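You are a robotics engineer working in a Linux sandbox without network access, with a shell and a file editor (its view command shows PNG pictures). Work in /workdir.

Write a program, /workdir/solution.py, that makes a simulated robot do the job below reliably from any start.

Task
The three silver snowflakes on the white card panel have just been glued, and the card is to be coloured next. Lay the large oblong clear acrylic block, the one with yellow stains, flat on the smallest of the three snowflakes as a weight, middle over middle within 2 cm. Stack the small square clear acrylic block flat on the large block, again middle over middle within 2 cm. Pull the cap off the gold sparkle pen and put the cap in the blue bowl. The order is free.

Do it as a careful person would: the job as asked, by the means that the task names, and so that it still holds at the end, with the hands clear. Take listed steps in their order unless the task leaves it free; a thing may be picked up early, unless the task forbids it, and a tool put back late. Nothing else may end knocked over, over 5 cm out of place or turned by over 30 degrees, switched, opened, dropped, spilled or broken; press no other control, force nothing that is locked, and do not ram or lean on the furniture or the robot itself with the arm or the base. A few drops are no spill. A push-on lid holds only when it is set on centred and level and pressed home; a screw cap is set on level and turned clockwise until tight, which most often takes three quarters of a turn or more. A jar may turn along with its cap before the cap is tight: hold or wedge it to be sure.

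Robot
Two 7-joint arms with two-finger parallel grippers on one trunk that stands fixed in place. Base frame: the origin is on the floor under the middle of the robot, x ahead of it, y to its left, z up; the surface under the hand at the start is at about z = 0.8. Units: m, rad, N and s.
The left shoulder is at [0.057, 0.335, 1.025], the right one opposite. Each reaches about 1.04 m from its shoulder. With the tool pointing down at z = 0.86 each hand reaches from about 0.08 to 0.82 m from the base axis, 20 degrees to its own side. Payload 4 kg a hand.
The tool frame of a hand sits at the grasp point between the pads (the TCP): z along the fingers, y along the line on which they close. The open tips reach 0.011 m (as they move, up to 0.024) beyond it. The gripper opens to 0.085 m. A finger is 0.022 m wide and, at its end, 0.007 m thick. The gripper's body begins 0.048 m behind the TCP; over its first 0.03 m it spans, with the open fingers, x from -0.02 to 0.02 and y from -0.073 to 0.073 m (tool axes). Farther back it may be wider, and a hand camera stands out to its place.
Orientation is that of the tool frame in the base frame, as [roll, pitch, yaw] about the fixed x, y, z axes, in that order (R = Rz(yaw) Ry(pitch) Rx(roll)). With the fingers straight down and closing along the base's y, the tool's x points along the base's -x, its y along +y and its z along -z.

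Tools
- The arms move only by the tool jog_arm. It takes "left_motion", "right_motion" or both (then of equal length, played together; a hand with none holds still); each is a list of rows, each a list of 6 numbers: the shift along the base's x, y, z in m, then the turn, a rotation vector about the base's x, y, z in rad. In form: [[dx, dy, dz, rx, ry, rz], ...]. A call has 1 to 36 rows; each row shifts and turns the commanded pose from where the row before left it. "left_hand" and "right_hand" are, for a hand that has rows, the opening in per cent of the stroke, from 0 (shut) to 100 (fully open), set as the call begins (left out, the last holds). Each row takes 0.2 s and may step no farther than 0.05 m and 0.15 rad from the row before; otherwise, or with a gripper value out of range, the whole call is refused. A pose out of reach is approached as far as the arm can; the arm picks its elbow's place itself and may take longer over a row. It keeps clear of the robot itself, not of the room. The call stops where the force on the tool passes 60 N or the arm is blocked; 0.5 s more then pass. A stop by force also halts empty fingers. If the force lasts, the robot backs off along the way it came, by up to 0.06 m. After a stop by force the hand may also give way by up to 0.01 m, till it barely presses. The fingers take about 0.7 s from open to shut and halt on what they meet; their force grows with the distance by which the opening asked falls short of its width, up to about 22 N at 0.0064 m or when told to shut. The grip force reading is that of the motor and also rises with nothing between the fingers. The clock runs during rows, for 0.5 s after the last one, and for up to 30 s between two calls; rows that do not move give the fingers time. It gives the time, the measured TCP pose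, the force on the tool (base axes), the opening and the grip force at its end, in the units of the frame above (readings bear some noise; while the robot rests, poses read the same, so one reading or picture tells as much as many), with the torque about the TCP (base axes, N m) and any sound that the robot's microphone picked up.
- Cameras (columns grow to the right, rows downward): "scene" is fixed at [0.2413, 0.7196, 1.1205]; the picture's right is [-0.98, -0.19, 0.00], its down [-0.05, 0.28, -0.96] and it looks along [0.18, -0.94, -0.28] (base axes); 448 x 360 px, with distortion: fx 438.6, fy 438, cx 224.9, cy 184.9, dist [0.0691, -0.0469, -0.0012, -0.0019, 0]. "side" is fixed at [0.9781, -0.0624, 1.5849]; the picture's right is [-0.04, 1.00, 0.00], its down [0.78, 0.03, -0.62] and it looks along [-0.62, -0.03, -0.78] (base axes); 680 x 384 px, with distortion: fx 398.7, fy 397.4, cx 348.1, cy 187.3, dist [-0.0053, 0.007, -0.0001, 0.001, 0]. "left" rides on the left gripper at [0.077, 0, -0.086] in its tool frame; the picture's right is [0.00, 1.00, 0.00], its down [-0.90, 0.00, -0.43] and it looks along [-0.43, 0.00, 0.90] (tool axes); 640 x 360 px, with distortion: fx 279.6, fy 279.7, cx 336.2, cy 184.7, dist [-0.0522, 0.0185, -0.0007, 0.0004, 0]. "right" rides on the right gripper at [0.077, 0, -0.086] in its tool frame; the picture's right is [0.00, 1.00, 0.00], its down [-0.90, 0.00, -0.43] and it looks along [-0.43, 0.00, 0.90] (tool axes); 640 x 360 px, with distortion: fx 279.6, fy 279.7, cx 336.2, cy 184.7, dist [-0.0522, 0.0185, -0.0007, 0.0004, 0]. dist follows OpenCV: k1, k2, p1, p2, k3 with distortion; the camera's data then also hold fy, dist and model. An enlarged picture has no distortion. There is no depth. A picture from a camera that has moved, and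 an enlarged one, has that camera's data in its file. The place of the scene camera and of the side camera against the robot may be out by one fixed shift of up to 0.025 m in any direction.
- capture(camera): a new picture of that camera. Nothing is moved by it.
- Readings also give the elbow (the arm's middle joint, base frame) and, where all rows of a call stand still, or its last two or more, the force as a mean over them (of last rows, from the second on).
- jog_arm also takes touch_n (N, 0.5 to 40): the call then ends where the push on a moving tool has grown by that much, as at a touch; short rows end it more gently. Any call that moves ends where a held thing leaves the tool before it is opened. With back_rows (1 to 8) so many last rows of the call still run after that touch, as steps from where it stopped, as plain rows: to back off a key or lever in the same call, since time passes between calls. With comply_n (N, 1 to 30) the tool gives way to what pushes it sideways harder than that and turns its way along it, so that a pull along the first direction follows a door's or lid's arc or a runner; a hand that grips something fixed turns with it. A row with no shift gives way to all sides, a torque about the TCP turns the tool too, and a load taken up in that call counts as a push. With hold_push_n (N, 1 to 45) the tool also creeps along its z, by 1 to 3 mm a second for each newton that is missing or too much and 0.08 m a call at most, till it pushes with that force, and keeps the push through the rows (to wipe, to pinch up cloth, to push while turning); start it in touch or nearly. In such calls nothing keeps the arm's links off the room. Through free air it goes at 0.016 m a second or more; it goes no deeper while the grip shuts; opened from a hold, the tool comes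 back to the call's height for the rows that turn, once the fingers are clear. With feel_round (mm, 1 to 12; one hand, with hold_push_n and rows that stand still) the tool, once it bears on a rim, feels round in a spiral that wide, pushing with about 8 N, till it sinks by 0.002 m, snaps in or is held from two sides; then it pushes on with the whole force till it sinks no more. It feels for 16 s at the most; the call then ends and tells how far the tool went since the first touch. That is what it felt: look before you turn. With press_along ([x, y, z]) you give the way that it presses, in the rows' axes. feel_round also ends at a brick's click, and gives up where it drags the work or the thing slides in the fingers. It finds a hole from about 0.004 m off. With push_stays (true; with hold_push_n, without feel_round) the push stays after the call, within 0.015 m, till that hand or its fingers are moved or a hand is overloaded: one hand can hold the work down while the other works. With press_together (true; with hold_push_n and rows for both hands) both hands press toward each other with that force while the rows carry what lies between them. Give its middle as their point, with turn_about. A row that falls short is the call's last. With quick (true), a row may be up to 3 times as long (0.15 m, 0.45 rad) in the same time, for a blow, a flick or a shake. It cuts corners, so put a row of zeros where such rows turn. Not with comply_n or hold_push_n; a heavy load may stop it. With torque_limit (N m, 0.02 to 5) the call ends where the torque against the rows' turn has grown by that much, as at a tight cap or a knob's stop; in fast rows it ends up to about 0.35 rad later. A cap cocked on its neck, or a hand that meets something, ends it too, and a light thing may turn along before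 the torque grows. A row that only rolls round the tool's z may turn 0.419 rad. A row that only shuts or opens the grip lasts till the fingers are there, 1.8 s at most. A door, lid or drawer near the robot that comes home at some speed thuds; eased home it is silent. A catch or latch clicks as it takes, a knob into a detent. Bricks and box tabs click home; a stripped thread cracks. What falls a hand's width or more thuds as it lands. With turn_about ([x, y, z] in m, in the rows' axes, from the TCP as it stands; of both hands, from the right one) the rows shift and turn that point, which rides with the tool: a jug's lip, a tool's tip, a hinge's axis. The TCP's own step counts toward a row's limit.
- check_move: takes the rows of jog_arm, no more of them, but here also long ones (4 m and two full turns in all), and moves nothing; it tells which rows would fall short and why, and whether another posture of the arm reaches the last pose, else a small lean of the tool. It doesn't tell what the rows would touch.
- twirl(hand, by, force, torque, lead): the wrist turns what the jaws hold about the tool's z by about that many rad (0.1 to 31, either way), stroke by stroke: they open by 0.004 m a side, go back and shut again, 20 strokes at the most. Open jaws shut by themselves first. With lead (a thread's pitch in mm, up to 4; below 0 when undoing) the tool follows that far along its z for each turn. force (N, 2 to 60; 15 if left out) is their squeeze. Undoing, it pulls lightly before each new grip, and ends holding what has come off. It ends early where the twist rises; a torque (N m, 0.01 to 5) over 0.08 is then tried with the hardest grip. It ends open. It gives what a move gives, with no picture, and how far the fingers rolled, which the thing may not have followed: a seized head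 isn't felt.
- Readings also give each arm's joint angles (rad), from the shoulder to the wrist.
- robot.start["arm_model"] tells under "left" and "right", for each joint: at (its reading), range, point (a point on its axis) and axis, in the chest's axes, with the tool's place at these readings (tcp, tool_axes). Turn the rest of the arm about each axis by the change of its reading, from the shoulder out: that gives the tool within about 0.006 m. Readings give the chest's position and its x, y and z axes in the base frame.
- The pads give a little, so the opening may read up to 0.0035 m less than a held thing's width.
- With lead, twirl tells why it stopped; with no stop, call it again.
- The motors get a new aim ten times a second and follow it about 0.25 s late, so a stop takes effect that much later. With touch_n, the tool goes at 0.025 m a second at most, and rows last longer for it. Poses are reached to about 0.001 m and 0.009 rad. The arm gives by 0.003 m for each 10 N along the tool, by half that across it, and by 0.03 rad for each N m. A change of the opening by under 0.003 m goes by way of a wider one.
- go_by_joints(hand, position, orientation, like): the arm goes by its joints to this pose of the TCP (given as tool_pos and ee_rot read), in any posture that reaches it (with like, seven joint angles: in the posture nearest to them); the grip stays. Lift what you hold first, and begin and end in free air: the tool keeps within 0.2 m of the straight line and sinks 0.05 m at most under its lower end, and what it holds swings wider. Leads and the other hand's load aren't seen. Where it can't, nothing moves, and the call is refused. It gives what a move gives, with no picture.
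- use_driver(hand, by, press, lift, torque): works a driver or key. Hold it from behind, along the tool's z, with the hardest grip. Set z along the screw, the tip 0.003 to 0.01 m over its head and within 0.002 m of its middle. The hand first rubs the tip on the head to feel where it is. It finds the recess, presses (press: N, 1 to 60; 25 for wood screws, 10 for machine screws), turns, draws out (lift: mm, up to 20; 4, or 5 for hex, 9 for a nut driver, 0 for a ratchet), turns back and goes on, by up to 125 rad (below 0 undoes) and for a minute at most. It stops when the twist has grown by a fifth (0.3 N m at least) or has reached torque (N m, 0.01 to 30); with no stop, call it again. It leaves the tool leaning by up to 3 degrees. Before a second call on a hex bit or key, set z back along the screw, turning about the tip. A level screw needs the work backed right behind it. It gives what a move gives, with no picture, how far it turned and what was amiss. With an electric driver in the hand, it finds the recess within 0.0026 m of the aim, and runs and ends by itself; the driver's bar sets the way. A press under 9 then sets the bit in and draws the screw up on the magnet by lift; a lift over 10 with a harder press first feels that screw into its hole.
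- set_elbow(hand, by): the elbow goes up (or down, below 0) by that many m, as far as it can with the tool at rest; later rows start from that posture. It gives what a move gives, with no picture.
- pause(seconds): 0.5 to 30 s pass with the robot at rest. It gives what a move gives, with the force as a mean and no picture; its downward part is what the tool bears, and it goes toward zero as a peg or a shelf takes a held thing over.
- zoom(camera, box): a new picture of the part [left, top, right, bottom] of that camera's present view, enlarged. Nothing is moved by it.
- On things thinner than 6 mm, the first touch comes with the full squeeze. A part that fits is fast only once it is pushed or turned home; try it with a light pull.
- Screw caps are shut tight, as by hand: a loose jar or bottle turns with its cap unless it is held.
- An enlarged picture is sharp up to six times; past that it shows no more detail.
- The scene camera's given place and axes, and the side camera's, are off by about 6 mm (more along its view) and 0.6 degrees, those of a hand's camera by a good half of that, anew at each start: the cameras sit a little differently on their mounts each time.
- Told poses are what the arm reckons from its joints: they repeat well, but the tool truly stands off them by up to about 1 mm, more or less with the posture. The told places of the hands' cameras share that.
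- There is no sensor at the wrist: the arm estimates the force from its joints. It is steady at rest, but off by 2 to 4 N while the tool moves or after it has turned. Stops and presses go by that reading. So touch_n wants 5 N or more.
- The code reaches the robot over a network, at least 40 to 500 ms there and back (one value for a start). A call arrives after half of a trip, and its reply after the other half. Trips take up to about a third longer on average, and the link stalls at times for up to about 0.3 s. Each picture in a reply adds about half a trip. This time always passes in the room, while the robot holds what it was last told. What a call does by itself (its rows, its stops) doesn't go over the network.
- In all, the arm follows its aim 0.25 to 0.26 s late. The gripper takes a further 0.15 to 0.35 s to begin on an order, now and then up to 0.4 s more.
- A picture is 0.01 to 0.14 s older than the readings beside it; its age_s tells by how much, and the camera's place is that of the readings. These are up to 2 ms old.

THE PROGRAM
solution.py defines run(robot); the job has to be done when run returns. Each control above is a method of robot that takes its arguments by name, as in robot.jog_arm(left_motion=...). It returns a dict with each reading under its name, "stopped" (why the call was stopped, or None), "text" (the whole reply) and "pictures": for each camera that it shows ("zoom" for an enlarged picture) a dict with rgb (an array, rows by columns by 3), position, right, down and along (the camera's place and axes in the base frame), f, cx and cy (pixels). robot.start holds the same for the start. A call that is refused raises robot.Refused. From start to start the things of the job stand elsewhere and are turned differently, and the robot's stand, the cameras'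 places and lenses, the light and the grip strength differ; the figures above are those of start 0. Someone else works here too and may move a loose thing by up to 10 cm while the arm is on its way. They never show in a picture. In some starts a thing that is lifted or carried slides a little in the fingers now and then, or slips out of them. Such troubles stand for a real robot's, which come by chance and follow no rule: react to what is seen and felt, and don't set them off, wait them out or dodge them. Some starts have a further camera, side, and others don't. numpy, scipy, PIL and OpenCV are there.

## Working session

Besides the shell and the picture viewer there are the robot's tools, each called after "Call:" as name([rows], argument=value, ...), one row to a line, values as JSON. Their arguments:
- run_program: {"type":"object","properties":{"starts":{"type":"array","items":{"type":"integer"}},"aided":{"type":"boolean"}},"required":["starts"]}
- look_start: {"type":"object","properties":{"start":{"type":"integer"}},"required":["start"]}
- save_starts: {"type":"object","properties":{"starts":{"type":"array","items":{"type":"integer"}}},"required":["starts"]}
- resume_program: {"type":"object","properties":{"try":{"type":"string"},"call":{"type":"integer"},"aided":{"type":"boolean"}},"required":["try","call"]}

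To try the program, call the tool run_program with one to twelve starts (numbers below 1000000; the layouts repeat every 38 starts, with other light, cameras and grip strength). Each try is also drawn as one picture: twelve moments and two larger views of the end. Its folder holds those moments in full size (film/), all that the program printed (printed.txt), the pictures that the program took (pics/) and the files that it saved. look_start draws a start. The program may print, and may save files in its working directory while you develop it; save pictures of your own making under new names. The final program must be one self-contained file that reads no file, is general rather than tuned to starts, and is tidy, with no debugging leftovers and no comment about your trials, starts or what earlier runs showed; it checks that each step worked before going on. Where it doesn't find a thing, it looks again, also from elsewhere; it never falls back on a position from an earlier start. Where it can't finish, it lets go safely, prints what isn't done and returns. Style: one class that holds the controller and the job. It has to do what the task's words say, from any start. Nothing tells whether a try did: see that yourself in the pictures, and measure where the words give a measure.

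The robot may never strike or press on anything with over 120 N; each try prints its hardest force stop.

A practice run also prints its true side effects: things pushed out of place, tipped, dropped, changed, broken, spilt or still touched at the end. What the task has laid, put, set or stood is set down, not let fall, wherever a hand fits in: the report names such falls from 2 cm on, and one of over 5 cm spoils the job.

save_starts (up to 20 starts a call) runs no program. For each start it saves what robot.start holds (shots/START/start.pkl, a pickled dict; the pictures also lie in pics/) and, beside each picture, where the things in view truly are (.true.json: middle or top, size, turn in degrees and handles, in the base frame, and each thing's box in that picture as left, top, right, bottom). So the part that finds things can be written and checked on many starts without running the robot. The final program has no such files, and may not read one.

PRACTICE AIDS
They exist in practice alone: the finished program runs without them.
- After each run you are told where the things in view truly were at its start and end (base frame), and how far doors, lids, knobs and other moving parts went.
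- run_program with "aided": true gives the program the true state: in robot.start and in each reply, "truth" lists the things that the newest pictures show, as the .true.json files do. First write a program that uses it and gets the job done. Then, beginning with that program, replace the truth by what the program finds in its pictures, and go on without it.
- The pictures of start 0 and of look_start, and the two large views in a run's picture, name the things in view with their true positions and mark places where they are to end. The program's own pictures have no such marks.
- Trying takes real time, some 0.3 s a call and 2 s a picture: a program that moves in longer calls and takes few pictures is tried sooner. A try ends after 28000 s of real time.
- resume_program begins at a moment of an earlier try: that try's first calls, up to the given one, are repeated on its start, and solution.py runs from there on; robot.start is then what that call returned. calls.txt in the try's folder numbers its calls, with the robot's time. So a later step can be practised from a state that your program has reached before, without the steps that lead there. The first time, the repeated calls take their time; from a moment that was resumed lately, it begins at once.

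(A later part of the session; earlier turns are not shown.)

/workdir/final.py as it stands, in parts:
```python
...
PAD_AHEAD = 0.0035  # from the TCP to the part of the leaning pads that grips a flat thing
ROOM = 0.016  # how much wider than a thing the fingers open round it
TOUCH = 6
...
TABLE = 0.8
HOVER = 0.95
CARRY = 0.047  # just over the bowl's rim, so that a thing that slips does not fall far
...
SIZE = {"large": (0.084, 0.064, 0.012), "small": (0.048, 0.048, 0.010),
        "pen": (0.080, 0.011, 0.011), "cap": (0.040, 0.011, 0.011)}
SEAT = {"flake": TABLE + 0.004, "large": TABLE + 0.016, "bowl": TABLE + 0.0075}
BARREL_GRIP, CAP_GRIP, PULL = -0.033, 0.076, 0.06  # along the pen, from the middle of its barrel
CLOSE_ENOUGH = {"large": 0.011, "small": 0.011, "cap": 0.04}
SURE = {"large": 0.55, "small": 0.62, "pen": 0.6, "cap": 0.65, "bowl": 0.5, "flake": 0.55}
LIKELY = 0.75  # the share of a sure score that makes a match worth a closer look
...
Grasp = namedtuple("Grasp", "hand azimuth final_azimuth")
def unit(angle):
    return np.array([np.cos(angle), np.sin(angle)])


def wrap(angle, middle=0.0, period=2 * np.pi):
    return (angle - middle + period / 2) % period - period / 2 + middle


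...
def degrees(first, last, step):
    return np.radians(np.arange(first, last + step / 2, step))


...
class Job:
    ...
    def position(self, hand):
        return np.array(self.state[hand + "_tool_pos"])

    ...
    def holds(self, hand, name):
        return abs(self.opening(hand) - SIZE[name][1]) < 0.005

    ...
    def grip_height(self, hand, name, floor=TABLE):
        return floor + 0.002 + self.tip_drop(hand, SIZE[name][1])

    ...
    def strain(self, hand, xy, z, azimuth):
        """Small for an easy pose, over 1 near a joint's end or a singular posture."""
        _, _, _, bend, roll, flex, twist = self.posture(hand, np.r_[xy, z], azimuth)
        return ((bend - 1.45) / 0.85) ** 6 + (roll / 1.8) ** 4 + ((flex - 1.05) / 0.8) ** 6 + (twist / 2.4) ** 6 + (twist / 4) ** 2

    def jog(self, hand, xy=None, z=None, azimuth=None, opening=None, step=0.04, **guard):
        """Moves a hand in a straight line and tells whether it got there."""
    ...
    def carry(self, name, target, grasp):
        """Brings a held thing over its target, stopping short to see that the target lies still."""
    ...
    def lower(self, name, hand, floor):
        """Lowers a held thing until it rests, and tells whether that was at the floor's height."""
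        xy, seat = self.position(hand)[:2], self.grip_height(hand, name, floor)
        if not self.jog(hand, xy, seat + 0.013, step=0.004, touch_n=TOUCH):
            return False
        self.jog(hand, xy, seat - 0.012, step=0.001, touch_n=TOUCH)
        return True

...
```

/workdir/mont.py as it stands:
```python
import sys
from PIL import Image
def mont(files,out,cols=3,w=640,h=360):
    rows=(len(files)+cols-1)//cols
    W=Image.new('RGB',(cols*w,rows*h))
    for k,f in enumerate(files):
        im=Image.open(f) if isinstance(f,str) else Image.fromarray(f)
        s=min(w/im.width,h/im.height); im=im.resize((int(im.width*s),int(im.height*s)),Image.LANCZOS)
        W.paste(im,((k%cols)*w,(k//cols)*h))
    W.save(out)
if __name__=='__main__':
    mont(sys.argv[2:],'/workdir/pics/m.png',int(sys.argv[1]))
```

```bash
cd /workdir && sed -n 330,760p final.py
```

```text
    def against_flanks(self, top, pitch, length):
        """How much yellower and how much darker a strip as wide as the pen is than the ground on both sides."""
        core, flank = (self.mean_over(top, pitch, length, width) for width in (0.008, 0.006))
        one, other = (self.read_at(flank, pitch, 0, s * 0.011) for s in (1, -1))
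        seen = np.minimum(core[..., 3], np.minimum(one[..., 3], other[..., 3])) > 0.9
        yellower = core[..., 1] - np.maximum(one[..., 1], other[..., 1])
        darker = (one[..., 0] + other[..., 0]) / 2 - core[..., 0]
        return np.maximum(yellower, 0) * seen, np.maximum(darker, 0) * seen

    def rate_pen(self, top, pitch):
        """A gold barrel between two black bands."""
        yellower, darker = self.against_flanks(top, pitch, 0.011)
        barrel = self.mean_over(np.tanh(yellower / 0.4), pitch, 0.07, 0)
        bands = sum(self.read_at(np.tanh(darker / 0.8), pitch, s * 0.0465) for s in (1, -1)) / 2
        return np.sqrt(np.maximum(barrel * bands, 0))

    def gold_at(self, view, xy, yaw, along):
        top, _ = self.top_view(view, xy + unit(yaw) * along, TABLE + 0.0055, 0.02, 0.0005, yaw)
        yellower, darker = self.against_flanks(top, 0.0005, 0.01)
        return (yellower + darker / 2)[len(top) // 2, len(top) // 2]

    def find_pen(self, view, area, floor):
        """The middle of the barrel, with the yaw toward the writing end."""
        z = floor + SIZE["pen"][2] / 2
        rough = self.sweep(view, self.rate_pen, area, z, 0.06, 0.002, degrees(6, 180, 6))
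        pen = self.sweep(view, self.rate_pen, Area(rough.xy, 0.006), z, 0.06, 0.0005, rough.yaw + degrees(-5, 5, 1))
        return pen._replace(yaw=max((pen.yaw, pen.yaw + np.pi), key=lambda yaw: self.gold_at(view, pen.xy, yaw, 0.063)))

    def rate_cap(self, top, pitch):
        """A gold strip of the cap's length."""
        gold = np.tanh(self.against_flanks(top, pitch, 0.0125)[0] / 0.4)
        core = self.mean_over(top[..., 1], pitch, 0.008, 0.008)
        pieces = [self.read_at(gold, pitch, k * 0.0125) for k in (-1, 0, 1)]
        ends = [self.read_at(core, pitch, s * 0.0145) - self.read_at(core, pitch, s * 0.0255) for s in (1, -1)]
        return np.prod(pieces + [np.tanh(np.maximum(end, 0) / 0.4) for end in ends], axis=0) ** 0.2

    def find_cap(self, view, area, floor):
        """The loose cap; the pen and the large block's stain are as gold, so they are left out."""
        holes = list(area.holes)
        if "pen" in self.places:
            pen = self.places["pen"]
            holes += [(pen.xy + unit(pen.yaw) * along, 0.009) for along in np.arange(-0.04, 0.085, 0.01)]
        if "large" in self.places:
            holes.append((self.places["large"].xy, 0.025))
        z = floor + SIZE["cap"][2] / 2
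        rough = self.sweep(view, self.rate_cap, area._replace(holes=holes), z, 0.035, 0.002, degrees(10, 180, 10))
        return self.sweep(view, self.rate_cap, Area(rough.xy, 0.005), z, 0.035, 0.0005, rough.yaw + degrees(-10, 10, 2))

    def rate_bowl(self, top, pitch):
        """A circle of the rim's size that is less red inside than outside."""
        soft = cv2.GaussianBlur(top, (0, 0), 0.002 / pitch)
        total = count = 0
        for angle in degrees(11.25, 360, 11.25):
            inner, outer = (self.read_at(soft, pitch, *(unit(angle) * radius)) for radius in (0.0505, 0.0575))
            seen = np.minimum(inner[..., 3], outer[..., 3]) > 0.9
            total = total + seen * np.tanh((outer[..., 2] - inner[..., 2]) / 0.3)
            count = count + seen
        return total / np.maximum(count, 22)

    def find_bowl(self, view, area, floor):
        return self.sweep(view, self.rate_bowl, area, floor + 0.04, 0.065, 0.0015, [0.0])

    @staticmethod
    def lace(top, pitch):
        """How much of each spot is covered by thin strokes darker than the paper round them."""
        light = cv2.GaussianBlur(top[..., 0], (0, 0), 0.0008 / pitch)
        brush = cv2.getStructuringElement(cv2.MORPH_ELLIPSE, (round(0.013 / pitch) | 1,) * 2)
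        paper = cv2.morphologyEx(cv2.medianBlur(light, round(0.005 / pitch) | 1), cv2.MORPH_CLOSE, brush)
        return cv2.GaussianBlur(np.clip((paper - light - 0.08) / 0.15, 0, 1) * top[..., 3], (0, 0), 0.0015 / pitch)

    def find_flake(self, view, area, floor):
        """The smallest of three lacy discs side by side; once the card is known, by its whole pattern."""
        if self.pattern is not None:
            return self.sweep(view, self.rate_pattern, area, SEAT["flake"], 0.11, 0.002, degrees(-45, 45, 3))
        top, xy = self.top_view(view, area.centre, SEAT["flake"], area.radius + 0.12, 0.001)
        lace = self.lace(top, 0.001)
        best = Thing(area.centre, 0.0)
        for trio in itertools.product(*(self.lacy_discs(lace, xy, radius) for radius in (17, 24, 33))):
            score = np.cbrt(trio[0][0] * trio[1][0] * trio[2][0])
            if score > best.score and all(0 < np.linalg.norm(a[1] - b[1]) - a[2] - b[2] < 0.06 for a, b in itertools.combinations(trio, 2)):
                best = Thing(trio[0][1], 0.0, float(score))
        return best

    @staticmethod
    def lacy_discs(lace, xy, radius):
        """Score, place and radius of the best discs that are lacy all round and have a bare border; cells are 1 mm."""
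        rows, columns = np.mgrid[-radius - 7:radius + 8, -radius - 7:radius + 8]
        out, sector = np.hypot(rows, columns), ((np.arctan2(rows, columns) / np.pi + 1) * 3).astype(int) % 6

        def mean(mask):
            return cv2.filter2D(lace, -1, (mask / mask.sum()).astype(np.float32))

        fill = np.mean([np.sqrt(np.clip(mean((out < radius) & (out > radius / 3) & (sector == k)), 0, 0.5)) for k in range(6)], 0) ** 2
        score = (fill - mean((out > radius + 1) & (out < radius + 6))) / (fill + 0.1)
        peaks = zip(*np.nonzero((score == cv2.dilate(score, np.ones((9, 9)))) & (score > 0.1)))
        return sorted(((score[cell], xy[cell], radius / 1000) for cell in peaks), key=lambda disc: -disc[0])[:20]

    def learn_pattern(self, flake):
        """Keeps the look of the card round the smallest snowflake, which the blocks are going to hide."""
        top, xy = self.top_view(flake.view, flake.xy, SEAT["flake"], 0.106, 0.002)
        mask = top[..., 3] * (np.linalg.norm(xy - flake.xy, axis=2) < 0.106)
        lace = self.lace(top, 0.002)
        self.pattern = ((lace - lace[mask > 0].mean()) * mask, mask)

    def rate_pattern(self, top, pitch):
        """The correlation with the card's pattern over as much of it as is seen."""
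        pattern, mask = self.pattern
        lace, seen = self.lace(top, pitch), top[..., 3].copy()
        over = partial(cv2.filter2D, ddepth=-1, borderType=cv2.BORDER_CONSTANT)
        count = np.maximum(over(seen, kernel=mask), 1)
        lace_sum, pattern_sum = over(lace * seen, kernel=mask), over(seen, kernel=pattern)
        lace_spread = over(lace ** 2 * seen, kernel=mask) - lace_sum ** 2 / count
        pattern_spread = over(seen, kernel=pattern ** 2) - pattern_sum ** 2 / count
        least = 0.4 * np.sum(pattern ** 2)
        shared = over(lace * seen, kernel=pattern) - lace_sum * pattern_sum / count
        return shared / np.sqrt(np.maximum(lace_spread, least) * np.maximum(pattern_spread, least))

    def find(self, name, view, area, floor=TABLE):
        finders = {"flake": self.find_flake, "bowl": self.find_bowl, "pen": self.find_pen, "cap": self.find_cap}
        return finders.get(name, partial(self.find_block, name))(view, area, floor)._replace(floor=floor, view=view)

    # ---- Searching

    def survey(self):
        """Takes pictures of the whole table, from other viewpoints each time."""
        shift = unit(2.4 * self.surveys - 2.4) * [0.04, 0.08] * (self.surveys > 0)
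        self.surveys += 1
        self.overview = []
        for hand, x, y, z in VIEWPOINTS:
            self.park(OTHER[hand])
            self.travel(hand, shift + [x, y], z, 0.0)
            self.overview.append(self.look(hand))

    def locate(self, name):
        """Where a thing was last seen, or else its best match in a survey of the table."""
        for _ in range(3):
            if name in self.places:
                break
            if not self.overview:
                self.survey()
            holes = [(self.doubted.pop(name), 0.03)] if name in self.doubted else []
            matches = [self.find(name, view, Area(view["position"][:2], 0.34, holes)) for view in self.overview]
            best = max(matches, key=lambda thing: thing.score)
            if best.score > LIKELY * SURE[name]:
                self.places[name] = best
            else:
                self.overview = []
        if name not in self.places:
            raise LookupError(name)
        return self.places[name]

    def inspect(self, name, hand, azimuth, lean=LEAN):
        """Looks closely at where a thing was last seen. Gives it if it is still there, else notes the change."""
        guess = self.places[name]
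        self.park(OTHER[hand])
        self.travel(hand, guess.xy - 0.04 * unit(azimuth), HOVER, azimuth, lean)
        seen = self.find(name, self.look(hand), Area(guess.xy, 0.13), min(guess.floor, SEAT["flake"]))
        if seen.score < SURE[name]:
            seen = self.trace_block(name, hand, (TABLE + 0.002, SEAT["large"])) if name in ("large", "small") else None
        if seen is None:
            self.doubted[name] = self.places.pop(name).xy
            self.overview = []
            return None
        self.places[name] = seen
        return seen if gap(seen, guess) < 0.025 else None

    def lies_on(self, name, target):
        """Looks whether a thing is on or in its target, and so brings the target's place up to date."""
        for _ in range(ATTEMPTS):
            xy = self.locate(target).xy
            hand, azimuth = min(itertools.product(SIDE, degrees(-165, 180, 15)), key=lambda stance: (
                self.strain(stance[0], xy - 0.04 * unit(stance[1]), HOVER, stance[1])
                + np.linalg.norm(self.position(stance[0])[:2] - xy)))
            base = self.inspect(target, hand, azimuth)
            if base:
                break
        else:
            raise LookupError(target)
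        if target == "flake" and self.pattern is None:
            self.learn_pattern(base)
        if name not in self.places or gap(self.places[name], base) > 0.12:
            return False
        if name == "small":
            seen = self.trace_block(name, hand, (SEAT[target],)) if gap(self.places[name], base) < 0.06 else None
        else:
            seen = self.find(name, base.view, Area(base.xy, 0.045), SEAT[target])
        if seen is None or seen.score < SURE[name]:
            return False
        self.places[name] = seen
        return gap(seen, base) < CLOSE_ENOUGH[name]

    # ---- Picking and placing

    def clutter(self, name, azimuth):
        """How uneven the picture is where the fingers would come down beside a thing."""
        thing = self.places[name]
        half = SIZE[name][1] / 2
        top, xy = self.top_view(thing.view, thing.xy, thing.floor + 0.006, half + 0.026, 0.001, azimuth)
        along, across = (np.abs((xy - thing.xy) @ unit(azimuth + turn)) for turn in (0, np.pi / 2))
        ground = top[(along < 0.022) & (across > half + 0.007) & (top[..., 3] > 0)][:, :3]
        return np.maximum(np.abs(ground - np.median(ground, 0)).sum(1) - 0.2, 0).mean() if len(ground) else 0.0

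    def choose_grasp(self, name, target, failed):
        """The hand and the azimuths at both ends that make the easiest and roomiest way for a thing."""
        thing, goal = self.places[name], self.places[target].xy
        options = []
        for azimuth in thing.yaw + degrees(0, 270, 90 if name == "small" else 180)[:4 if name == "small" else 2]:
            crowding = 10 * self.clutter(name, azimuth)
            for hand, turn in itertools.product(SIDE, degrees(-150, 150, 15)):
                way = [(thing.xy + (goal - thing.xy) * k, TABLE + 0.07, azimuth + turn * k) for k in (0, 0.25, 0.5, 0.75, 1)]
                way += [(thing.xy, HOVER, azimuth), (goal, HOVER, azimuth + turn), (goal - 0.09 * unit(azimuth + turn), TABLE + 0.07, azimuth + turn)]
                blame = sum(1 + (old.hand == hand and np.cos(old.azimuth - azimuth) > 0) for old in failed if abs(np.cos(old.azimuth - azimuth)) > 0.9)
                cost = max(self.strain(hand, *pose) for pose in way) + 0.1 * abs(turn) + crowding + blame
                options.append((cost, Grasp(hand, azimuth, azimuth + turn)))
        return min(options)[1]

    def within_reach(self, name, target, grasp):
        """Asks the robot whether the whole way from over the thing to its target can be gone."""
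        hand, low = grasp.hand, self.grip_height(grasp.hand, name)
        start, goal = self.places[name].xy, self.places[target].xy
        way = [self.position(hand), [*start, low], [*start, low + CARRY],
               [*(goal - 0.09 * unit(grasp.final_azimuth)), low + CARRY], [*goal, low + CARRY], [*goal, low]]
        turns = np.outer([0, 0, grasp.final_azimuth - grasp.azimuth, 0, 0], [0, 0, 1])
        reply = self.robot.check_move(**{hand + "_motion": np.hstack([np.diff(way, axis=0), turns]).tolist()})
        return "fall short" not in reply["text"]

    def line_up(self, name, hand, azimuth, along=0.0):
        """Brings the fingers over a thing and looks once more that it lies still there."""
        thing = self.places[name]
        azimuth = wrap(thing.yaw, azimuth, np.pi / 2 if name == "small" else np.pi)
        aim = thing.xy + (along - PAD_AHEAD) * unit(azimuth)
        self.jog(hand, aim, self.grip_height(hand, name) + 0.065, azimuth, opening=SIZE[name][1] + ROOM)
        if thing.floor > TABLE:
            return True
        seen = self.find(name, self.look(hand), Area(thing.xy, 0.03))
        return seen.score > LIKELY * SURE[name] and gap(seen, thing) < 0.006

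    def close_on(self, name, hand, floor=TABLE):
        """Lowers the open fingers round a thing, stopping at any touch, and grips it if they got deep enough."""
        width, height = SIZE[name][1:]
        xy = self.position(hand)[:2]
        if not self.jog(hand, xy, self.grip_height(hand, name), step=0.004, touch_n=TOUCH):
            touched = self.position(hand)[2] - self.tip_drop(hand, self.opening(hand))
            if touched > floor + height - 0.005:
                return False
            self.jog(hand, xy, self.grip_height(hand, name, max(touched, TABLE)))
        self.grip(hand, width - 0.012)
        return self.holds(hand, name)

    def let_go(self, name, hand):
        self.grip(hand, SIZE[name][1] + ROOM)
        self.rise(hand)

    def pick(self, name, target):
        """Lifts a thing to the carrying height and gives the grasp that holds it."""
        failed = []
        for _ in range(ATTEMPTS):
            self.locate(name)
            grasp = self.choose_grasp(name, target, failed)
            hand = grasp.hand
            if not self.inspect(name, hand, grasp.azimuth):
                continue
            if not (self.within_reach(name, target, grasp) and self.line_up(name, hand, grasp.azimuth)
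                    and self.close_on(name, hand, self.places[name].floor)):
                failed.append(grasp)
            else:
                self.jog(hand, z=self.grip_height(hand, name) + CARRY, step=0.012)
                if self.holds(hand, name):
                    return grasp
            self.let_go(name, hand)
        return None

    def carry(self, name, target, grasp):
        """Brings a held thing over its target, stopping short to see that the target lies still."""
        hand, ahead = grasp.hand, unit(grasp.final_azimuth)
        for extra in (0, -0.025, 0.05, 0, -0.05):
            known = self.places[target]
            self.jog(hand, known.xy - (SIZE[name][0] / 2 + 0.05 + extra) * ahead, azimuth=grasp.final_azimuth, step=0.02)
            if not self.holds(hand, name):
                return False
            seen = self.find(target, self.look(hand), Area(known.xy, 0.13), known.floor)
            if seen.score > SURE[target]:
                if gap(seen, known) < 0.009:
                    break
                self.places[target] = seen
        return self.jog(hand, self.places[target].xy - PAD_AHEAD * ahead, step=0.02) and self.holds(hand, name)

    def lower(self, name, hand, floor):
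        """Lowers a held thing until it rests, and tells whether that was at the floor's height."""
        xy, seat = self.position(hand)[:2], self.grip_height(hand, name, floor)
        if not self.jog(hand, xy, seat + 0.013, step=0.004, touch_n=TOUCH):
            return False
        self.jog(hand, xy, seat - 0.012, step=0.001, touch_n=TOUCH)
        return True

    def place(self, name, target, grasp):
        hand = grasp.hand
        for _ in range(3):
            self.jog(hand, z=self.grip_height(hand, name) + CARRY, step=0.012) if self.position(hand)[2] < self.grip_height(hand, name) + CARRY - 0.003 else None
            if self.carry(name, target, grasp) and self.lower(name, hand, SEAT[target]) or not self.holds(hand, name):
                break
        else:
            self.lower(name, hand, TABLE)
        azimuth = self.azimuth(hand)
        self.places[name] = self.places[name]._replace(xy=self.position(hand)[:2] + PAD_AHEAD * unit(azimuth), yaw=azimuth)
        self.let_go(name, hand)

    def put(self, name, target):
        """Puts a thing on or in its target until a look shows it there."""
        for _ in range(ATTEMPTS):
            if self.lies_on(name, target):
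                return True
            grasp = self.pick(name, target)
            if grasp is None:
                return False
            self.place(name, target, grasp)
        return self.lies_on(name, target)

    # ---- The pen

    def pull_cap(self, holder):
        """With the barrel held on the table, the other hand draws the cap off along it and leaves it lying."""
        puller, azimuth = OTHER[holder], self.azimuth(holder)
        ahead, low = unit(azimuth), self.position(holder)[2]
        grip = self.position(holder)[:2] + (CAP_GRIP - BARREL_GRIP + 2 * PAD_AHEAD) * ahead
        self.travel(puller, grip + 0.15 * ahead, HOVER, azimuth + np.pi, PEN_LEAN)
        self.jog(puller, grip + 0.06 * ahead, low + 0.06, opening=SIZE["cap"][1] + ROOM)
        if self.jog(puller, grip, low + 0.03) and self.close_on("cap", puller):
            self.jog(puller, grip + PULL * ahead, step=0.004)
            self.places["cap"] = Thing(self.position(puller)[:2] - 2 * PAD_AHEAD * ahead, azimuth, view=self.places["pen"].view)
        self.grip(puller, SIZE["cap"][1] + ROOM)
        self.jog(puller, z=low + 0.04, step=0.012)
        self.jog(puller, grip + 0.15 * ahead, HOVER, opening=STROKE)
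        self.park(puller)

    def uncap(self):
        """Pulls the cap off until a look shows the pen's tip bare."""
        for _ in range(ATTEMPTS):
            yaw = self.locate("pen").yaw
            holder = "right" if np.sin(yaw) > 0 else "left"
            pen = self.inspect("pen", holder, yaw, PEN_LEAN)
            if not pen or np.cos(pen.yaw - yaw) < 0.9:
                continue
            if self.gold_at(pen.view, pen.xy, pen.yaw, 0.085) < 0.2:
                return True
            if self.line_up("pen", holder, yaw, BARREL_GRIP) and self.close_on("pen", holder):
                self.pull_cap(holder)
            self.let_go("pen", holder)
        return False

    # ---- The job

    def free_hands(self):
        """Sets down whatever a hand still holds and takes both hands away."""
        for hand in SIDE:
            if self.state[hand + "_gripper_force"] > 5:
                self.jog(hand, z=TABLE + self.tip_drop(hand, self.opening(hand)), step=0.002, touch_n=TOUCH)
                self.grip(hand, min(STROKE, self.opening(hand) + ROOM))
            self.rise(hand)
        for hand in SIDE:
            self.park(hand)

    def attempt(self, step):
        try:
            return step()
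        except (LookupError, self.robot.Refused) as trouble:
            print(f"Broke off a step: {trouble!r}")
            self.free_hands()
            return False

    def run(self):
        blocks = {"large block on the smallest snowflake": partial(self.put, "large", "flake"),
                  "small block on the large block": partial(self.put, "small", "large")}
        pen = {"cap off the gold pen": self.uncap, "cap in the blue bowl": partial(self.put, "cap", "bowl")}
        done = {}
        for steps in (blocks, pen, blocks):
            ready = True
            for label, step in steps.items():
                done[label] = ready = ready and self.attempt(step)
        self.free_hands()
        missing = [label for label, good in done.items() if not good]
        print("Not done: " + "; ".join(missing) if missing else "Done.")


def run(robot):
    Job(robot).run()
```

```bash
cd /workdir && cat dev_tail.py && cat show.py && ls runs
```

```text
# ---- DEV
import pickle, time
np.set_printoptions(precision=4, suppress=True, linewidth=200)
NAMES={'large':'large acrylic block','small':'small acrylic block','cap':'gold pen cap','pen':'gold sparkle pen','bowl':'blue sorting bowl','flake':'small silver snowflake'}
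class Spy:
    def __init__(s, robot, log):
        s.r=robot; s.start=robot.start; s.Refused=robot.Refused; s.truth={}; s.log=log; s.note(robot.start); s.n=0
    def note(s, rep):
        for t in rep.get('truth') or []:
            o=s.truth.get(t['name'])
            if o and 'centre' in t and np.linalg.norm(np.array(o['centre'])-t['centre'])>.003: s.log('      truth',t['name'],o['centre'],o['yaw'],'->',t['centre'],t['yaw'],t.get('tilt'))
            s.truth[t['name']]=t
    def __getattr__(s, k):
        def call(**kw):
            s.n+=1
            try: rep=getattr(s.r,k)(**kw)
            except s.Refused as e:
                s.log('  !! REFUSED',k,e); raise
            s.note(rep)
            if k in('jog_arm','go_by_joints'):
                h=kw.get('hand') or ('left' if 'left_motion' in kw else 'right')
                extra={a:b for a,b in rep.items() if not (a.startswith(('left_','right_','chest','truth','text','pict','stopped','time')) or 'allow' in a)}
                s.log(f"  {s.n} t{rep['time_s']} {k[:3]} {h}",rep[h+'_tool_pos'],'F',rep[h+'_contact_force'],'w',rep[h+'_opening'],rep[h+'_gripper_force'],'q',np.round(rep[h+'_joint angles'],1).tolist(),(rep['stopped'] or '')[:90],extra or '')
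                if k=='go_by_joints' and np.abs(np.array(rep[h+'_joint angles'])-kw['like']).max()>.5: s.log('  !! posture',np.round(kw['like'],1))
            if k=='check_move' and 'every row is in reach' not in rep['text']: s.log('  !! check',rep['text'][:400])
            return rep
        return call
class Dev(Job):
    def __init__(s, robot):
        s.f=open('log.txt','w'); s.k=0
        super().__init__(Spy(robot, s.log))
    def log(s,*a): print(*a,file=s.f,flush=True)
    def look(s, hand, enlarged=False):
        v=super().look(hand, enlarged); v['k']=s.k; v['truth']=dict(s.robot.truth)
        pickle.dump(dict({a:b for a,b in v.items() if a!='layers'},free=v['layers'][...,3]>0,hand=hand,state={a:b for a,b in s.state.items() if a not in('pictures','truth','arm_model')}),open(f'view_{s.k:03d}.pkl','wb')); s.k+=1
        return v
    def err(s,name,r):
        t=r.view['truth'].get(NAMES[name])
        if not t: return ''
        c=np.array(t['centre'][:2])
        if name=='pen': c=c-.017*unit(r.yaw)
        return 'err %s'%np.round((r.xy-c)*1000,1)
    def find(s,name,view,area,floor=TABLE):
        t=time.time(); r=super().find(name,view,area,floor)
        s.log(f"FIND {name} v{view['k']} r{area.radius} score {r.score:.2f}",r.xy,round(np.degrees(r.yaw)),s.err(name,r),f'{time.time()-t:.1f}s'); return r
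    def trace_block(s,name,hand,floors):
        r=super().trace_block(name,hand,floors)
        s.log(f"TRACE {name} v{s.k-1}",r and f'score {r.score:.2f} {r.xy} {r.floor} {s.err(name,r)}'); return r
    def gold_at(s,view,xy,yaw,along):
        r=super().gold_at(view,xy,yaw,along)
        if along>.08: s.log('GOLD %.2f'%r)
        return r
    def clutter(s,name,az):
        r=super().clutter(name,az); s.log('  clutter',name,round(np.degrees(az)),round(r,3)); return r
    def choose_grasp(s,name,target,failed):
        r=super().choose_grasp(name,target,failed); s.log('GRASP',name,r.hand,np.degrees(r[1:]).round(),'failed',len(failed)); return r
    def lies_on(s,name,target):
        r=super().lies_on(name,target); s.log('LIES',name,target,r); return r
    def survey(s):
        s.log('SURVEY'); super().survey(); s.log('mount',s.mount_shift)
def run(robot):
    j=Dev(robot); j.run(); print('calls',j.robot.n,'views',j.k,'surveys',j.surveys,'t',j.state['time_s'])
import sys,pickle
from mont import mont
d=sys.argv[1]; ks=[int(k) for k in sys.argv[2].split(',')]; cols=int(sys.argv[3]) if len(sys.argv)>3 else 3
mont([pickle.load(open(f'runs/{d}/view_{k:03d}.pkl','rb'))['rgb'] for k in ks],'pics/m.png',cols,640,360)
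003_start0
004_start0
005_start0
006_start1
006_start2
006_start3
006_start4
006_start5
006_start6
006_start7
006_start8
007_start0
```

```bash
cd /workdir && cp final.py final_v1.py && python3 - <<'EOF'
s=open('final.py').read()
def rep(a,b):
    global s
    assert s.count(a)==1,(a,s.count(a))
    s=s.replace(a,b)
rep('''SEAT = {"flake"''','''SYMMETRY = {"large": 180, "small": 90, "pen": 180, "cap": 180}  # degrees
SEAT = {"flake"''')
rep('"large": 0.55, "small": 0.62','"large": 0.52, "small": 0.62')
rep('''        for azimuth in thing.yaw + degrees(0, 270, 90 if name == "small" else 180)[:4 if name == "small" else 2]:
''','''        for azimuth in thing.yaw + np.radians(range(0, 360, SYMMETRY[name])):
''')
rep('''                way = [(thing.xy + (goal - thing.xy) * k, TABLE + 0.07, azimuth + turn * k) for k in (0, 0.25, 0.5, 0.75, 1)]
                way += [(thing.xy, HOVER, azimuth), (goal, HOVER, azimuth + turn), (goal - 0.09 * unit(azimuth + turn), TABLE + 0.07, azimuth + turn)]
                blame = sum(1 + (old.hand == hand and np.cos(old.azimuth - azimuth) > 0) for old in failed if abs(np.cos(old.azimuth - azimuth)) > 0.9)
                cost = max(self.strain(hand, *pose) for pose in way) + 0.1 * abs(turn) + crowding + blame
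                options.append((cost, Grasp(hand, azimuth, azimuth + turn)))
''','''                final, low = azimuth + turn, TABLE + 0.07
                way = [(thing.xy + (goal - thing.xy) * k, low, azimuth + turn * k) for k in np.linspace(0, 1, 5)]
                way += [(thing.xy, HOVER, azimuth), (goal, HOVER, final), (goal - 0.09 * unit(final), low, final)]
                blame = sum(1 + (old.hand == hand and np.cos(old.azimuth - azimuth) > 0)
                            for old in failed if abs(np.cos(old.azimuth - azimuth)) > 0.9)
                cost = max(self.strain(hand, *pose) for pose in way) + 0.1 * abs(turn) + crowding + blame
                options.append((cost, Grasp(hand, azimuth, final)))
''')
rep('''        """Brings the fingers over a thing and looks once more that it lies still there."""
        thing = self.places[name]
        azimuth = wrap(thing.yaw, azimuth, np.pi / 2 if name == "small" else np.pi)
        aim = thing.xy + (along - PAD_AHEAD) * unit(azimuth)
        self.jog(hand, aim, self.grip_height(hand, name) + 0.065, azimuth, opening=SIZE[name][1] + ROOM)
        if thing.floor > TABLE:
''','''        """Brings the fingers just over a thing and looks once more that it lies between them."""
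        thing, low = self.places[name], self.grip_height(hand, name)
        azimuth = wrap(thing.yaw, azimuth, np.radians(SYMMETRY[name]))
        aim = thing.xy + (along - PAD_AHEAD) * unit(azimuth)
        self.jog(hand, aim, low + 0.065, azimuth, opening=SIZE[name][1] + ROOM)
        if not self.jog(hand, aim, low + 0.03, step=0.004, touch_n=TOUCH):
            return False
        if thing.floor > TABLE:
''')
rep('''    def let_go(self, name, hand):
''','''    def lift(self, name, hand):
        self.jog(hand, z=self.grip_height(hand, name) + CARRY, step=0.012)
        return self.holds(hand, name)

    def let_go(self, name, hand):
''')
rep('''            else:
                self.jog(hand, z=self.grip_height(hand, name) + CARRY, step=0.012)
                if self.holds(hand, name):
                    return grasp
''','''            elif self.lift(name, hand):
                return grasp
''')
rep('''        hand = grasp.hand
        for _ in range(3):
            self.jog(hand, z=self.grip_height(hand, name) + CARRY, step=0.012) if self.position(hand)[2] < self.grip_height(hand, name) + CARRY - 0.003 else None
            if self.carry(name, target, grasp) and self.lower(name, hand, SEAT[target]) or not self.holds(hand, name):
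                break
''','''        """Sets a held thing down on its target and notes where it left the hand."""
        hand = grasp.hand
        for _ in range(3):
            seated = self.carry(name, target, grasp) and self.lower(name, hand, SEAT[target])
            if seated or not self.lift(name, hand):
                break
''')
rep('''        grip = self.position(holder)[:2] + (CAP_GRIP - BARREL_GRIP + 2 * PAD_AHEAD) * ahead
''','''        barrel = self.position(holder)[:2] + (PAD_AHEAD - BARREL_GRIP) * ahead
        grip = barrel + (CAP_GRIP + PAD_AHEAD) * ahead
''')
rep('''self.position(puller)[:2] - 2 * PAD_AHEAD * ahead''','''self.position(puller)[:2] - PAD_AHEAD * ahead''')
open('final.py','w').write(s)
EOF
cat final.py dev_tail.py > solution.py && python3 -c "import solution"
```

```text
(no output)
```

Call:
run_program(starts=[1,2,6,7], aided=true)

```text
start 1: the program ran to its end; ended at 385 s after 156 calls; force stops 0; side effects: none; picture: runs/008_start1/film.png
truly, at the start (base frame, m): large acrylic block middle [0.397, 0.134, 0.806], turned -90.0 degrees; small silver snowflake middle [0.669, -0.017, 0.804], turned -67.0 degrees; small acrylic block middle [0.284, 0.199, 0.805], turned 66.0 degrees; gold sparkle pen middle [0.406, -0.116, 0.806], turned -90.0 degrees; blue sorting bowl middle [0.312, -0.191, 0.821], turned -59.0 degrees; glue nozzle middle [0.445, 0.3, 0.812], turned -90.0 degrees; fine-tip glue bottle middle [0.405, 0.3, 0.812], turned -90.0 degrees; gold pen cap middle [0.406, -0.06, 0.806], turned -90.0 degrees; white background card middle [0.57, 0.35, 0.8], turned -94.0 degrees; cream note card middle [0.655, 0.225, 0.8], turned -87.0 degrees; ink blending tool middle [0.675, 0.335, 0.832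], turned -90.0 degrees; medium silver snowflake middle [0.627, -0.047, 0.804], turned -88.0 degrees; noel stamp middle [0.735, 0.32, 0.813], turned -100.0 degrees; blue ink pad lid middle [0.755, 0.225, 0.812], turned -95.0 degrees; white card panel middle [0.668, -0.055, 0.804], turned -129.0 degrees; blue ink pad middle [0.755, 0.225, 0.807], turned -95.0 degrees
truly, at the end (base frame, m): large acrylic block middle [0.671, -0.018, 0.81], turned -105.0 degrees; small silver snowflake middle [0.669, -0.017, 0.804], turned -67.0 degrees; small acrylic block middle [0.67, -0.015, 0.821], turned 65.0 degrees; gold sparkle pen middle [0.407, -0.115, 0.806], turned -90.0 degrees; blue sorting bowl middle [0.312, -0.191, 0.821], turned -58.0 degrees; fine-tip glue bottle middle [0.405, 0.3, 0.812], turned -90.0 degrees; teal pen cap middle [0.529, -0.47, 0.806], turned 92.0 degrees; glue nozzle middle [0.445, 0.3, 0.812], turned -90.0 degrees; teal sparkle pen middle [0.527, -0.414, 0.806], turned 92.0 degrees; art brush middle [0.515, 0.57, 0.805], turned -88.0 degrees; silver sparkle pen middle [0.564, -0.418, 0.806], turned 95.0 degrees; silver pen cap middle [0.569, -0.474, 0.806], turned 95.0 degrees; medium snowflake die middle [0.545, -0.575, 0.8], turned -90.0 degrees; white background card middle [0.57, 0.35, 0.8], turned -94.0 degrees; wax picker middle [0.635, -0.397, 0.804], turned -3.0 degrees; red stopper pin middle [0.598, -0.295, 0.802], turned -165.0 degrees
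truly, parts that move: die press crank turns from 0 (shut) to 1440 (open) degrees: 0 at the start, 0 to 0 on the way, 0 at the end
Not done: cap in the blue bowl
calls 156 views 37 surveys 1 t 385.0

start 2: the program ran to its end; ended at 430 s after 157 calls; force stops 0; side effects: none; picture: runs/008_start2/film.png
truly, at the start (base frame, m): large acrylic block middle [0.426, 0.096, 0.806], turned -90.0 degrees; small silver snowflake middle [0.769, -0.017, 0.804], turned -67.0 degrees; small acrylic block middle [0.514, 0.085, 0.805], turned 138.0 degrees; gold sparkle pen middle [0.506, -0.116, 0.806], turned -90.0 degrees; blue sorting bowl middle [0.408, -0.479, 0.821], turned 79.0 degrees; fine-tip glue bottle middle [0.506, 0.3, 0.812], turned -90.0 degrees; glue nozzle middle [0.545, 0.3, 0.812], turned -90.0 degrees; white background card middle [0.67, 0.35, 0.8], turned -94.0 degrees; gold pen cap middle [0.506, -0.06, 0.806], turned -90.0 degrees; cream note card middle [0.755, 0.225, 0.8], turned -87.0 degrees; ink blending tool middle [0.775, 0.335, 0.832], turned -90.0 degrees; teal sparkle pen middle [0.627, -0.415, 0.806], turned 92.0 degrees; silver sparkle pen middle [0.664, -0.418, 0.806], turned 95.0 degrees; art brush middle [0.615, 0.57, 0.805], turned -88.0 degrees; noel stamp middle [0.835, 0.32, 0.813], turned -100.0 degrees; blue ink pad lid middle [0.855, 0.225, 0.812], turned -95.0 degrees
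truly, at the end (base frame, m): large acrylic block middle [0.769, -0.018, 0.81], turned -135.0 degrees; small silver snowflake middle [0.769, -0.017, 0.804], turned -67.0 degrees; small acrylic block middle [0.767, -0.021, 0.821], turned -179.0 degrees; gold sparkle pen middle [0.507, -0.116, 0.806], turned -90.0 degrees; blue sorting bowl middle [0.408, -0.479, 0.821], turned 79.0 degrees; fine-tip glue bottle middle [0.506, 0.3, 0.812], turned -90.0 degrees; glue nozzle middle [0.545, 0.3, 0.812], turned -90.0 degrees; teal pen cap middle [0.629, -0.47, 0.806], turned 92.0 degrees; teal sparkle pen middle [0.627, -0.415, 0.806], turned 92.0 degrees; art brush middle [0.615, 0.57, 0.805], turned -88.0 degrees; silver sparkle pen middle [0.664, -0.418, 0.806], turned 95.0 degrees; silver pen cap middle [0.669, -0.474, 0.806], turned 95.0 degrees; medium snowflake die middle [0.645, -0.575, 0.8], turned -90.0 degrees; white background card middle [0.67, 0.35, 0.8], turned -94.0 degrees; gold glitter card middle [0.645, -0.68, 0.8], turned -86.0 degrees; wax picker middle [0.735, -0.397, 0.804], turned -3.0 degrees
Not done: cap in the blue bowl
calls 157 views 39 surveys 1 t 429.6

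start 6: the program ran to its end; ended at 418 s after 189 calls; force stops 0; side effects: none; picture: runs/008_start6/film.png
truly, at the start (base frame, m): large acrylic block middle [0.581, 0.24, 0.806], turned -90.0 degrees; small silver snowflake middle [0.769, 0.033, 0.804], turned -67.0 degrees; small acrylic block middle [0.426, 0.36, 0.805], turned 36.0 degrees; gold sparkle pen middle [0.506, -0.066, 0.806], turned -90.0 degrees; blue sorting bowl middle [0.42, -0.475, 0.821], turned -100.0 degrees; glue nozzle middle [0.545, 0.35, 0.812], turned -90.0 degrees; fine-tip glue bottle middle [0.506, 0.35, 0.812], turned -90.0 degrees; white background card middle [0.67, 0.4, 0.8], turned -94.0 degrees; art brush middle [0.615, 0.62, 0.805], turned -88.0 degrees; gold pen cap middle [0.506, -0.01, 0.806], turned -90.0 degrees; ink blending tool middle [0.775, 0.385, 0.832], turned -90.0 degrees; cream note card middle [0.755, 0.275, 0.8], turned -87.0 degrees; noel stamp middle [0.835, 0.37, 0.813], turned -100.0 degrees; powdered gift tag middle [0.7, 0.7, 0.8], turned -96.0 degrees; star punch button middle [0.885, 0.515, 0.838], slid to -0.0 (shut 0.0, open 0.008); blue ink pad lid middle [0.855, 0.275, 0.812], turned -95.0 degrees
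truly, at the end (base frame, m): large acrylic block middle [0.77, 0.032, 0.81], turned -47.0 degrees; small silver snowflake middle [0.769, 0.033, 0.804], turned -67.0 degrees; small acrylic block middle [0.771, 0.031, 0.821], turned 36.0 degrees; gold sparkle pen middle [0.507, -0.066, 0.806], turned -90.0 degrees; blue sorting bowl middle [0.42, -0.475, 0.821], turned -100.0 degrees; fine-tip glue bottle middle [0.506, 0.35, 0.812], turned -90.0 degrees; glue nozzle middle [0.545, 0.35, 0.812], turned -90.0 degrees; teal pen cap middle [0.629, -0.42, 0.806], turned 92.0 degrees; teal sparkle pen middle [0.627, -0.365, 0.806], turned 92.0 degrees; medium snowflake die middle [0.645, -0.525, 0.8], turned -90.0 degrees; art brush middle [0.615, 0.62, 0.805], turned -88.0 degrees; silver pen cap middle [0.669, -0.424, 0.806], turned 95.0 degrees; white background card middle [0.67, 0.4, 0.8], turned -94.0 degrees; silver sparkle pen middle [0.664, -0.368, 0.806], turned 95.0 degrees; gold glitter card middle [0.645, -0.63, 0.8], turned -86.0 degrees
truly, parts that move: star punch button slides from 0 (shut) to 8 (open) mm: -0 at the start, -0 to -0 on the way, -0 at the end
Not done: cap in the blue bowl
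calls 189 views 53 surveys 3 t 418.2

start 7: the program ran to its end; ended at 457 s after 171 calls; force stops 0; side effects: none; picture: runs/008_start7/film.png
truly, at the start (base frame, m): large acrylic block middle [0.478, -0.031, 0.806], turned -90.0 degrees; small silver snowflake middle [0.669, -0.017, 0.804], turned -67.0 degrees; small acrylic block middle [0.386, 0.097, 0.805], turned -109.0 degrees; gold sparkle pen middle [0.406, -0.116, 0.806], turned -90.0 degrees; blue sorting bowl middle [0.397, -0.582, 0.821], turned -158.0 degrees; gold pen cap middle [0.406, -0.06, 0.806], turned -90.0 degrees; teal sparkle pen middle [0.527, -0.415, 0.806], turned 92.0 degrees; silver sparkle pen middle [0.564, -0.418, 0.806], turned 95.0 degrees; medium silver snowflake middle [0.627, -0.048, 0.804], turned -88.0 degrees; glue nozzle middle [0.445, 0.3, 0.812], turned -90.0 degrees; fine-tip glue bottle middle [0.406, 0.3, 0.812], turned -90.0 degrees; wax picker middle [0.635, -0.397, 0.804], turned -3.0 degrees; large silver snowflake middle [0.684, -0.084, 0.804], turned -33.0 degrees; white card panel middle [0.668, -0.055, 0.804], turned -129.0 degrees; grid paper pad middle [0.674, -0.061, 0.802], turned -90.0 degrees; teal pen cap middle [0.529, -0.47, 0.806], turned 92.0 degrees
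truly, at the end (base frame, m): large acrylic block middle [0.67, -0.016, 0.81], turned -75.0 degrees; small silver snowflake middle [0.669, -0.017, 0.804], turned -67.0 degrees; small acrylic block middle [0.672, -0.015, 0.821], turned -109.0 degrees; gold sparkle pen middle [0.407, -0.115, 0.806], turned -90.0 degrees; blue sorting bowl middle [0.397, -0.582, 0.821], turned -158.0 degrees; fine-tip glue bottle middle [0.406, 0.3, 0.812], turned -90.0 degrees; glue nozzle middle [0.445, 0.3, 0.812], turned -90.0 degrees; teal pen cap middle [0.529, -0.47, 0.806], turned 92.0 degrees; teal sparkle pen middle [0.527, -0.415, 0.806], turned 92.0 degrees; art brush middle [0.515, 0.57, 0.805], turned -88.0 degrees; silver sparkle pen middle [0.564, -0.418, 0.806], turned 95.0 degrees; silver pen cap middle [0.569, -0.474, 0.806], turned 95.0 degrees; medium snowflake die middle [0.545, -0.575, 0.8], turned -90.0 degrees; white background card middle [0.57, 0.35, 0.8], turned -94.0 degrees; wax picker middle [0.635, -0.397, 0.804], turned -3.0 degrees; red stopper pin middle [0.598, -0.295, 0.802], turned -165.0 degrees
truly, parts that move: die press crank turns from 0 (shut) to 1440 (open) degrees: 0 at the start, 0 to 0 on the way, 0 at the end
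Not done: cap in the blue bowl
calls 171 views 41 surveys 1 t 456.8
```

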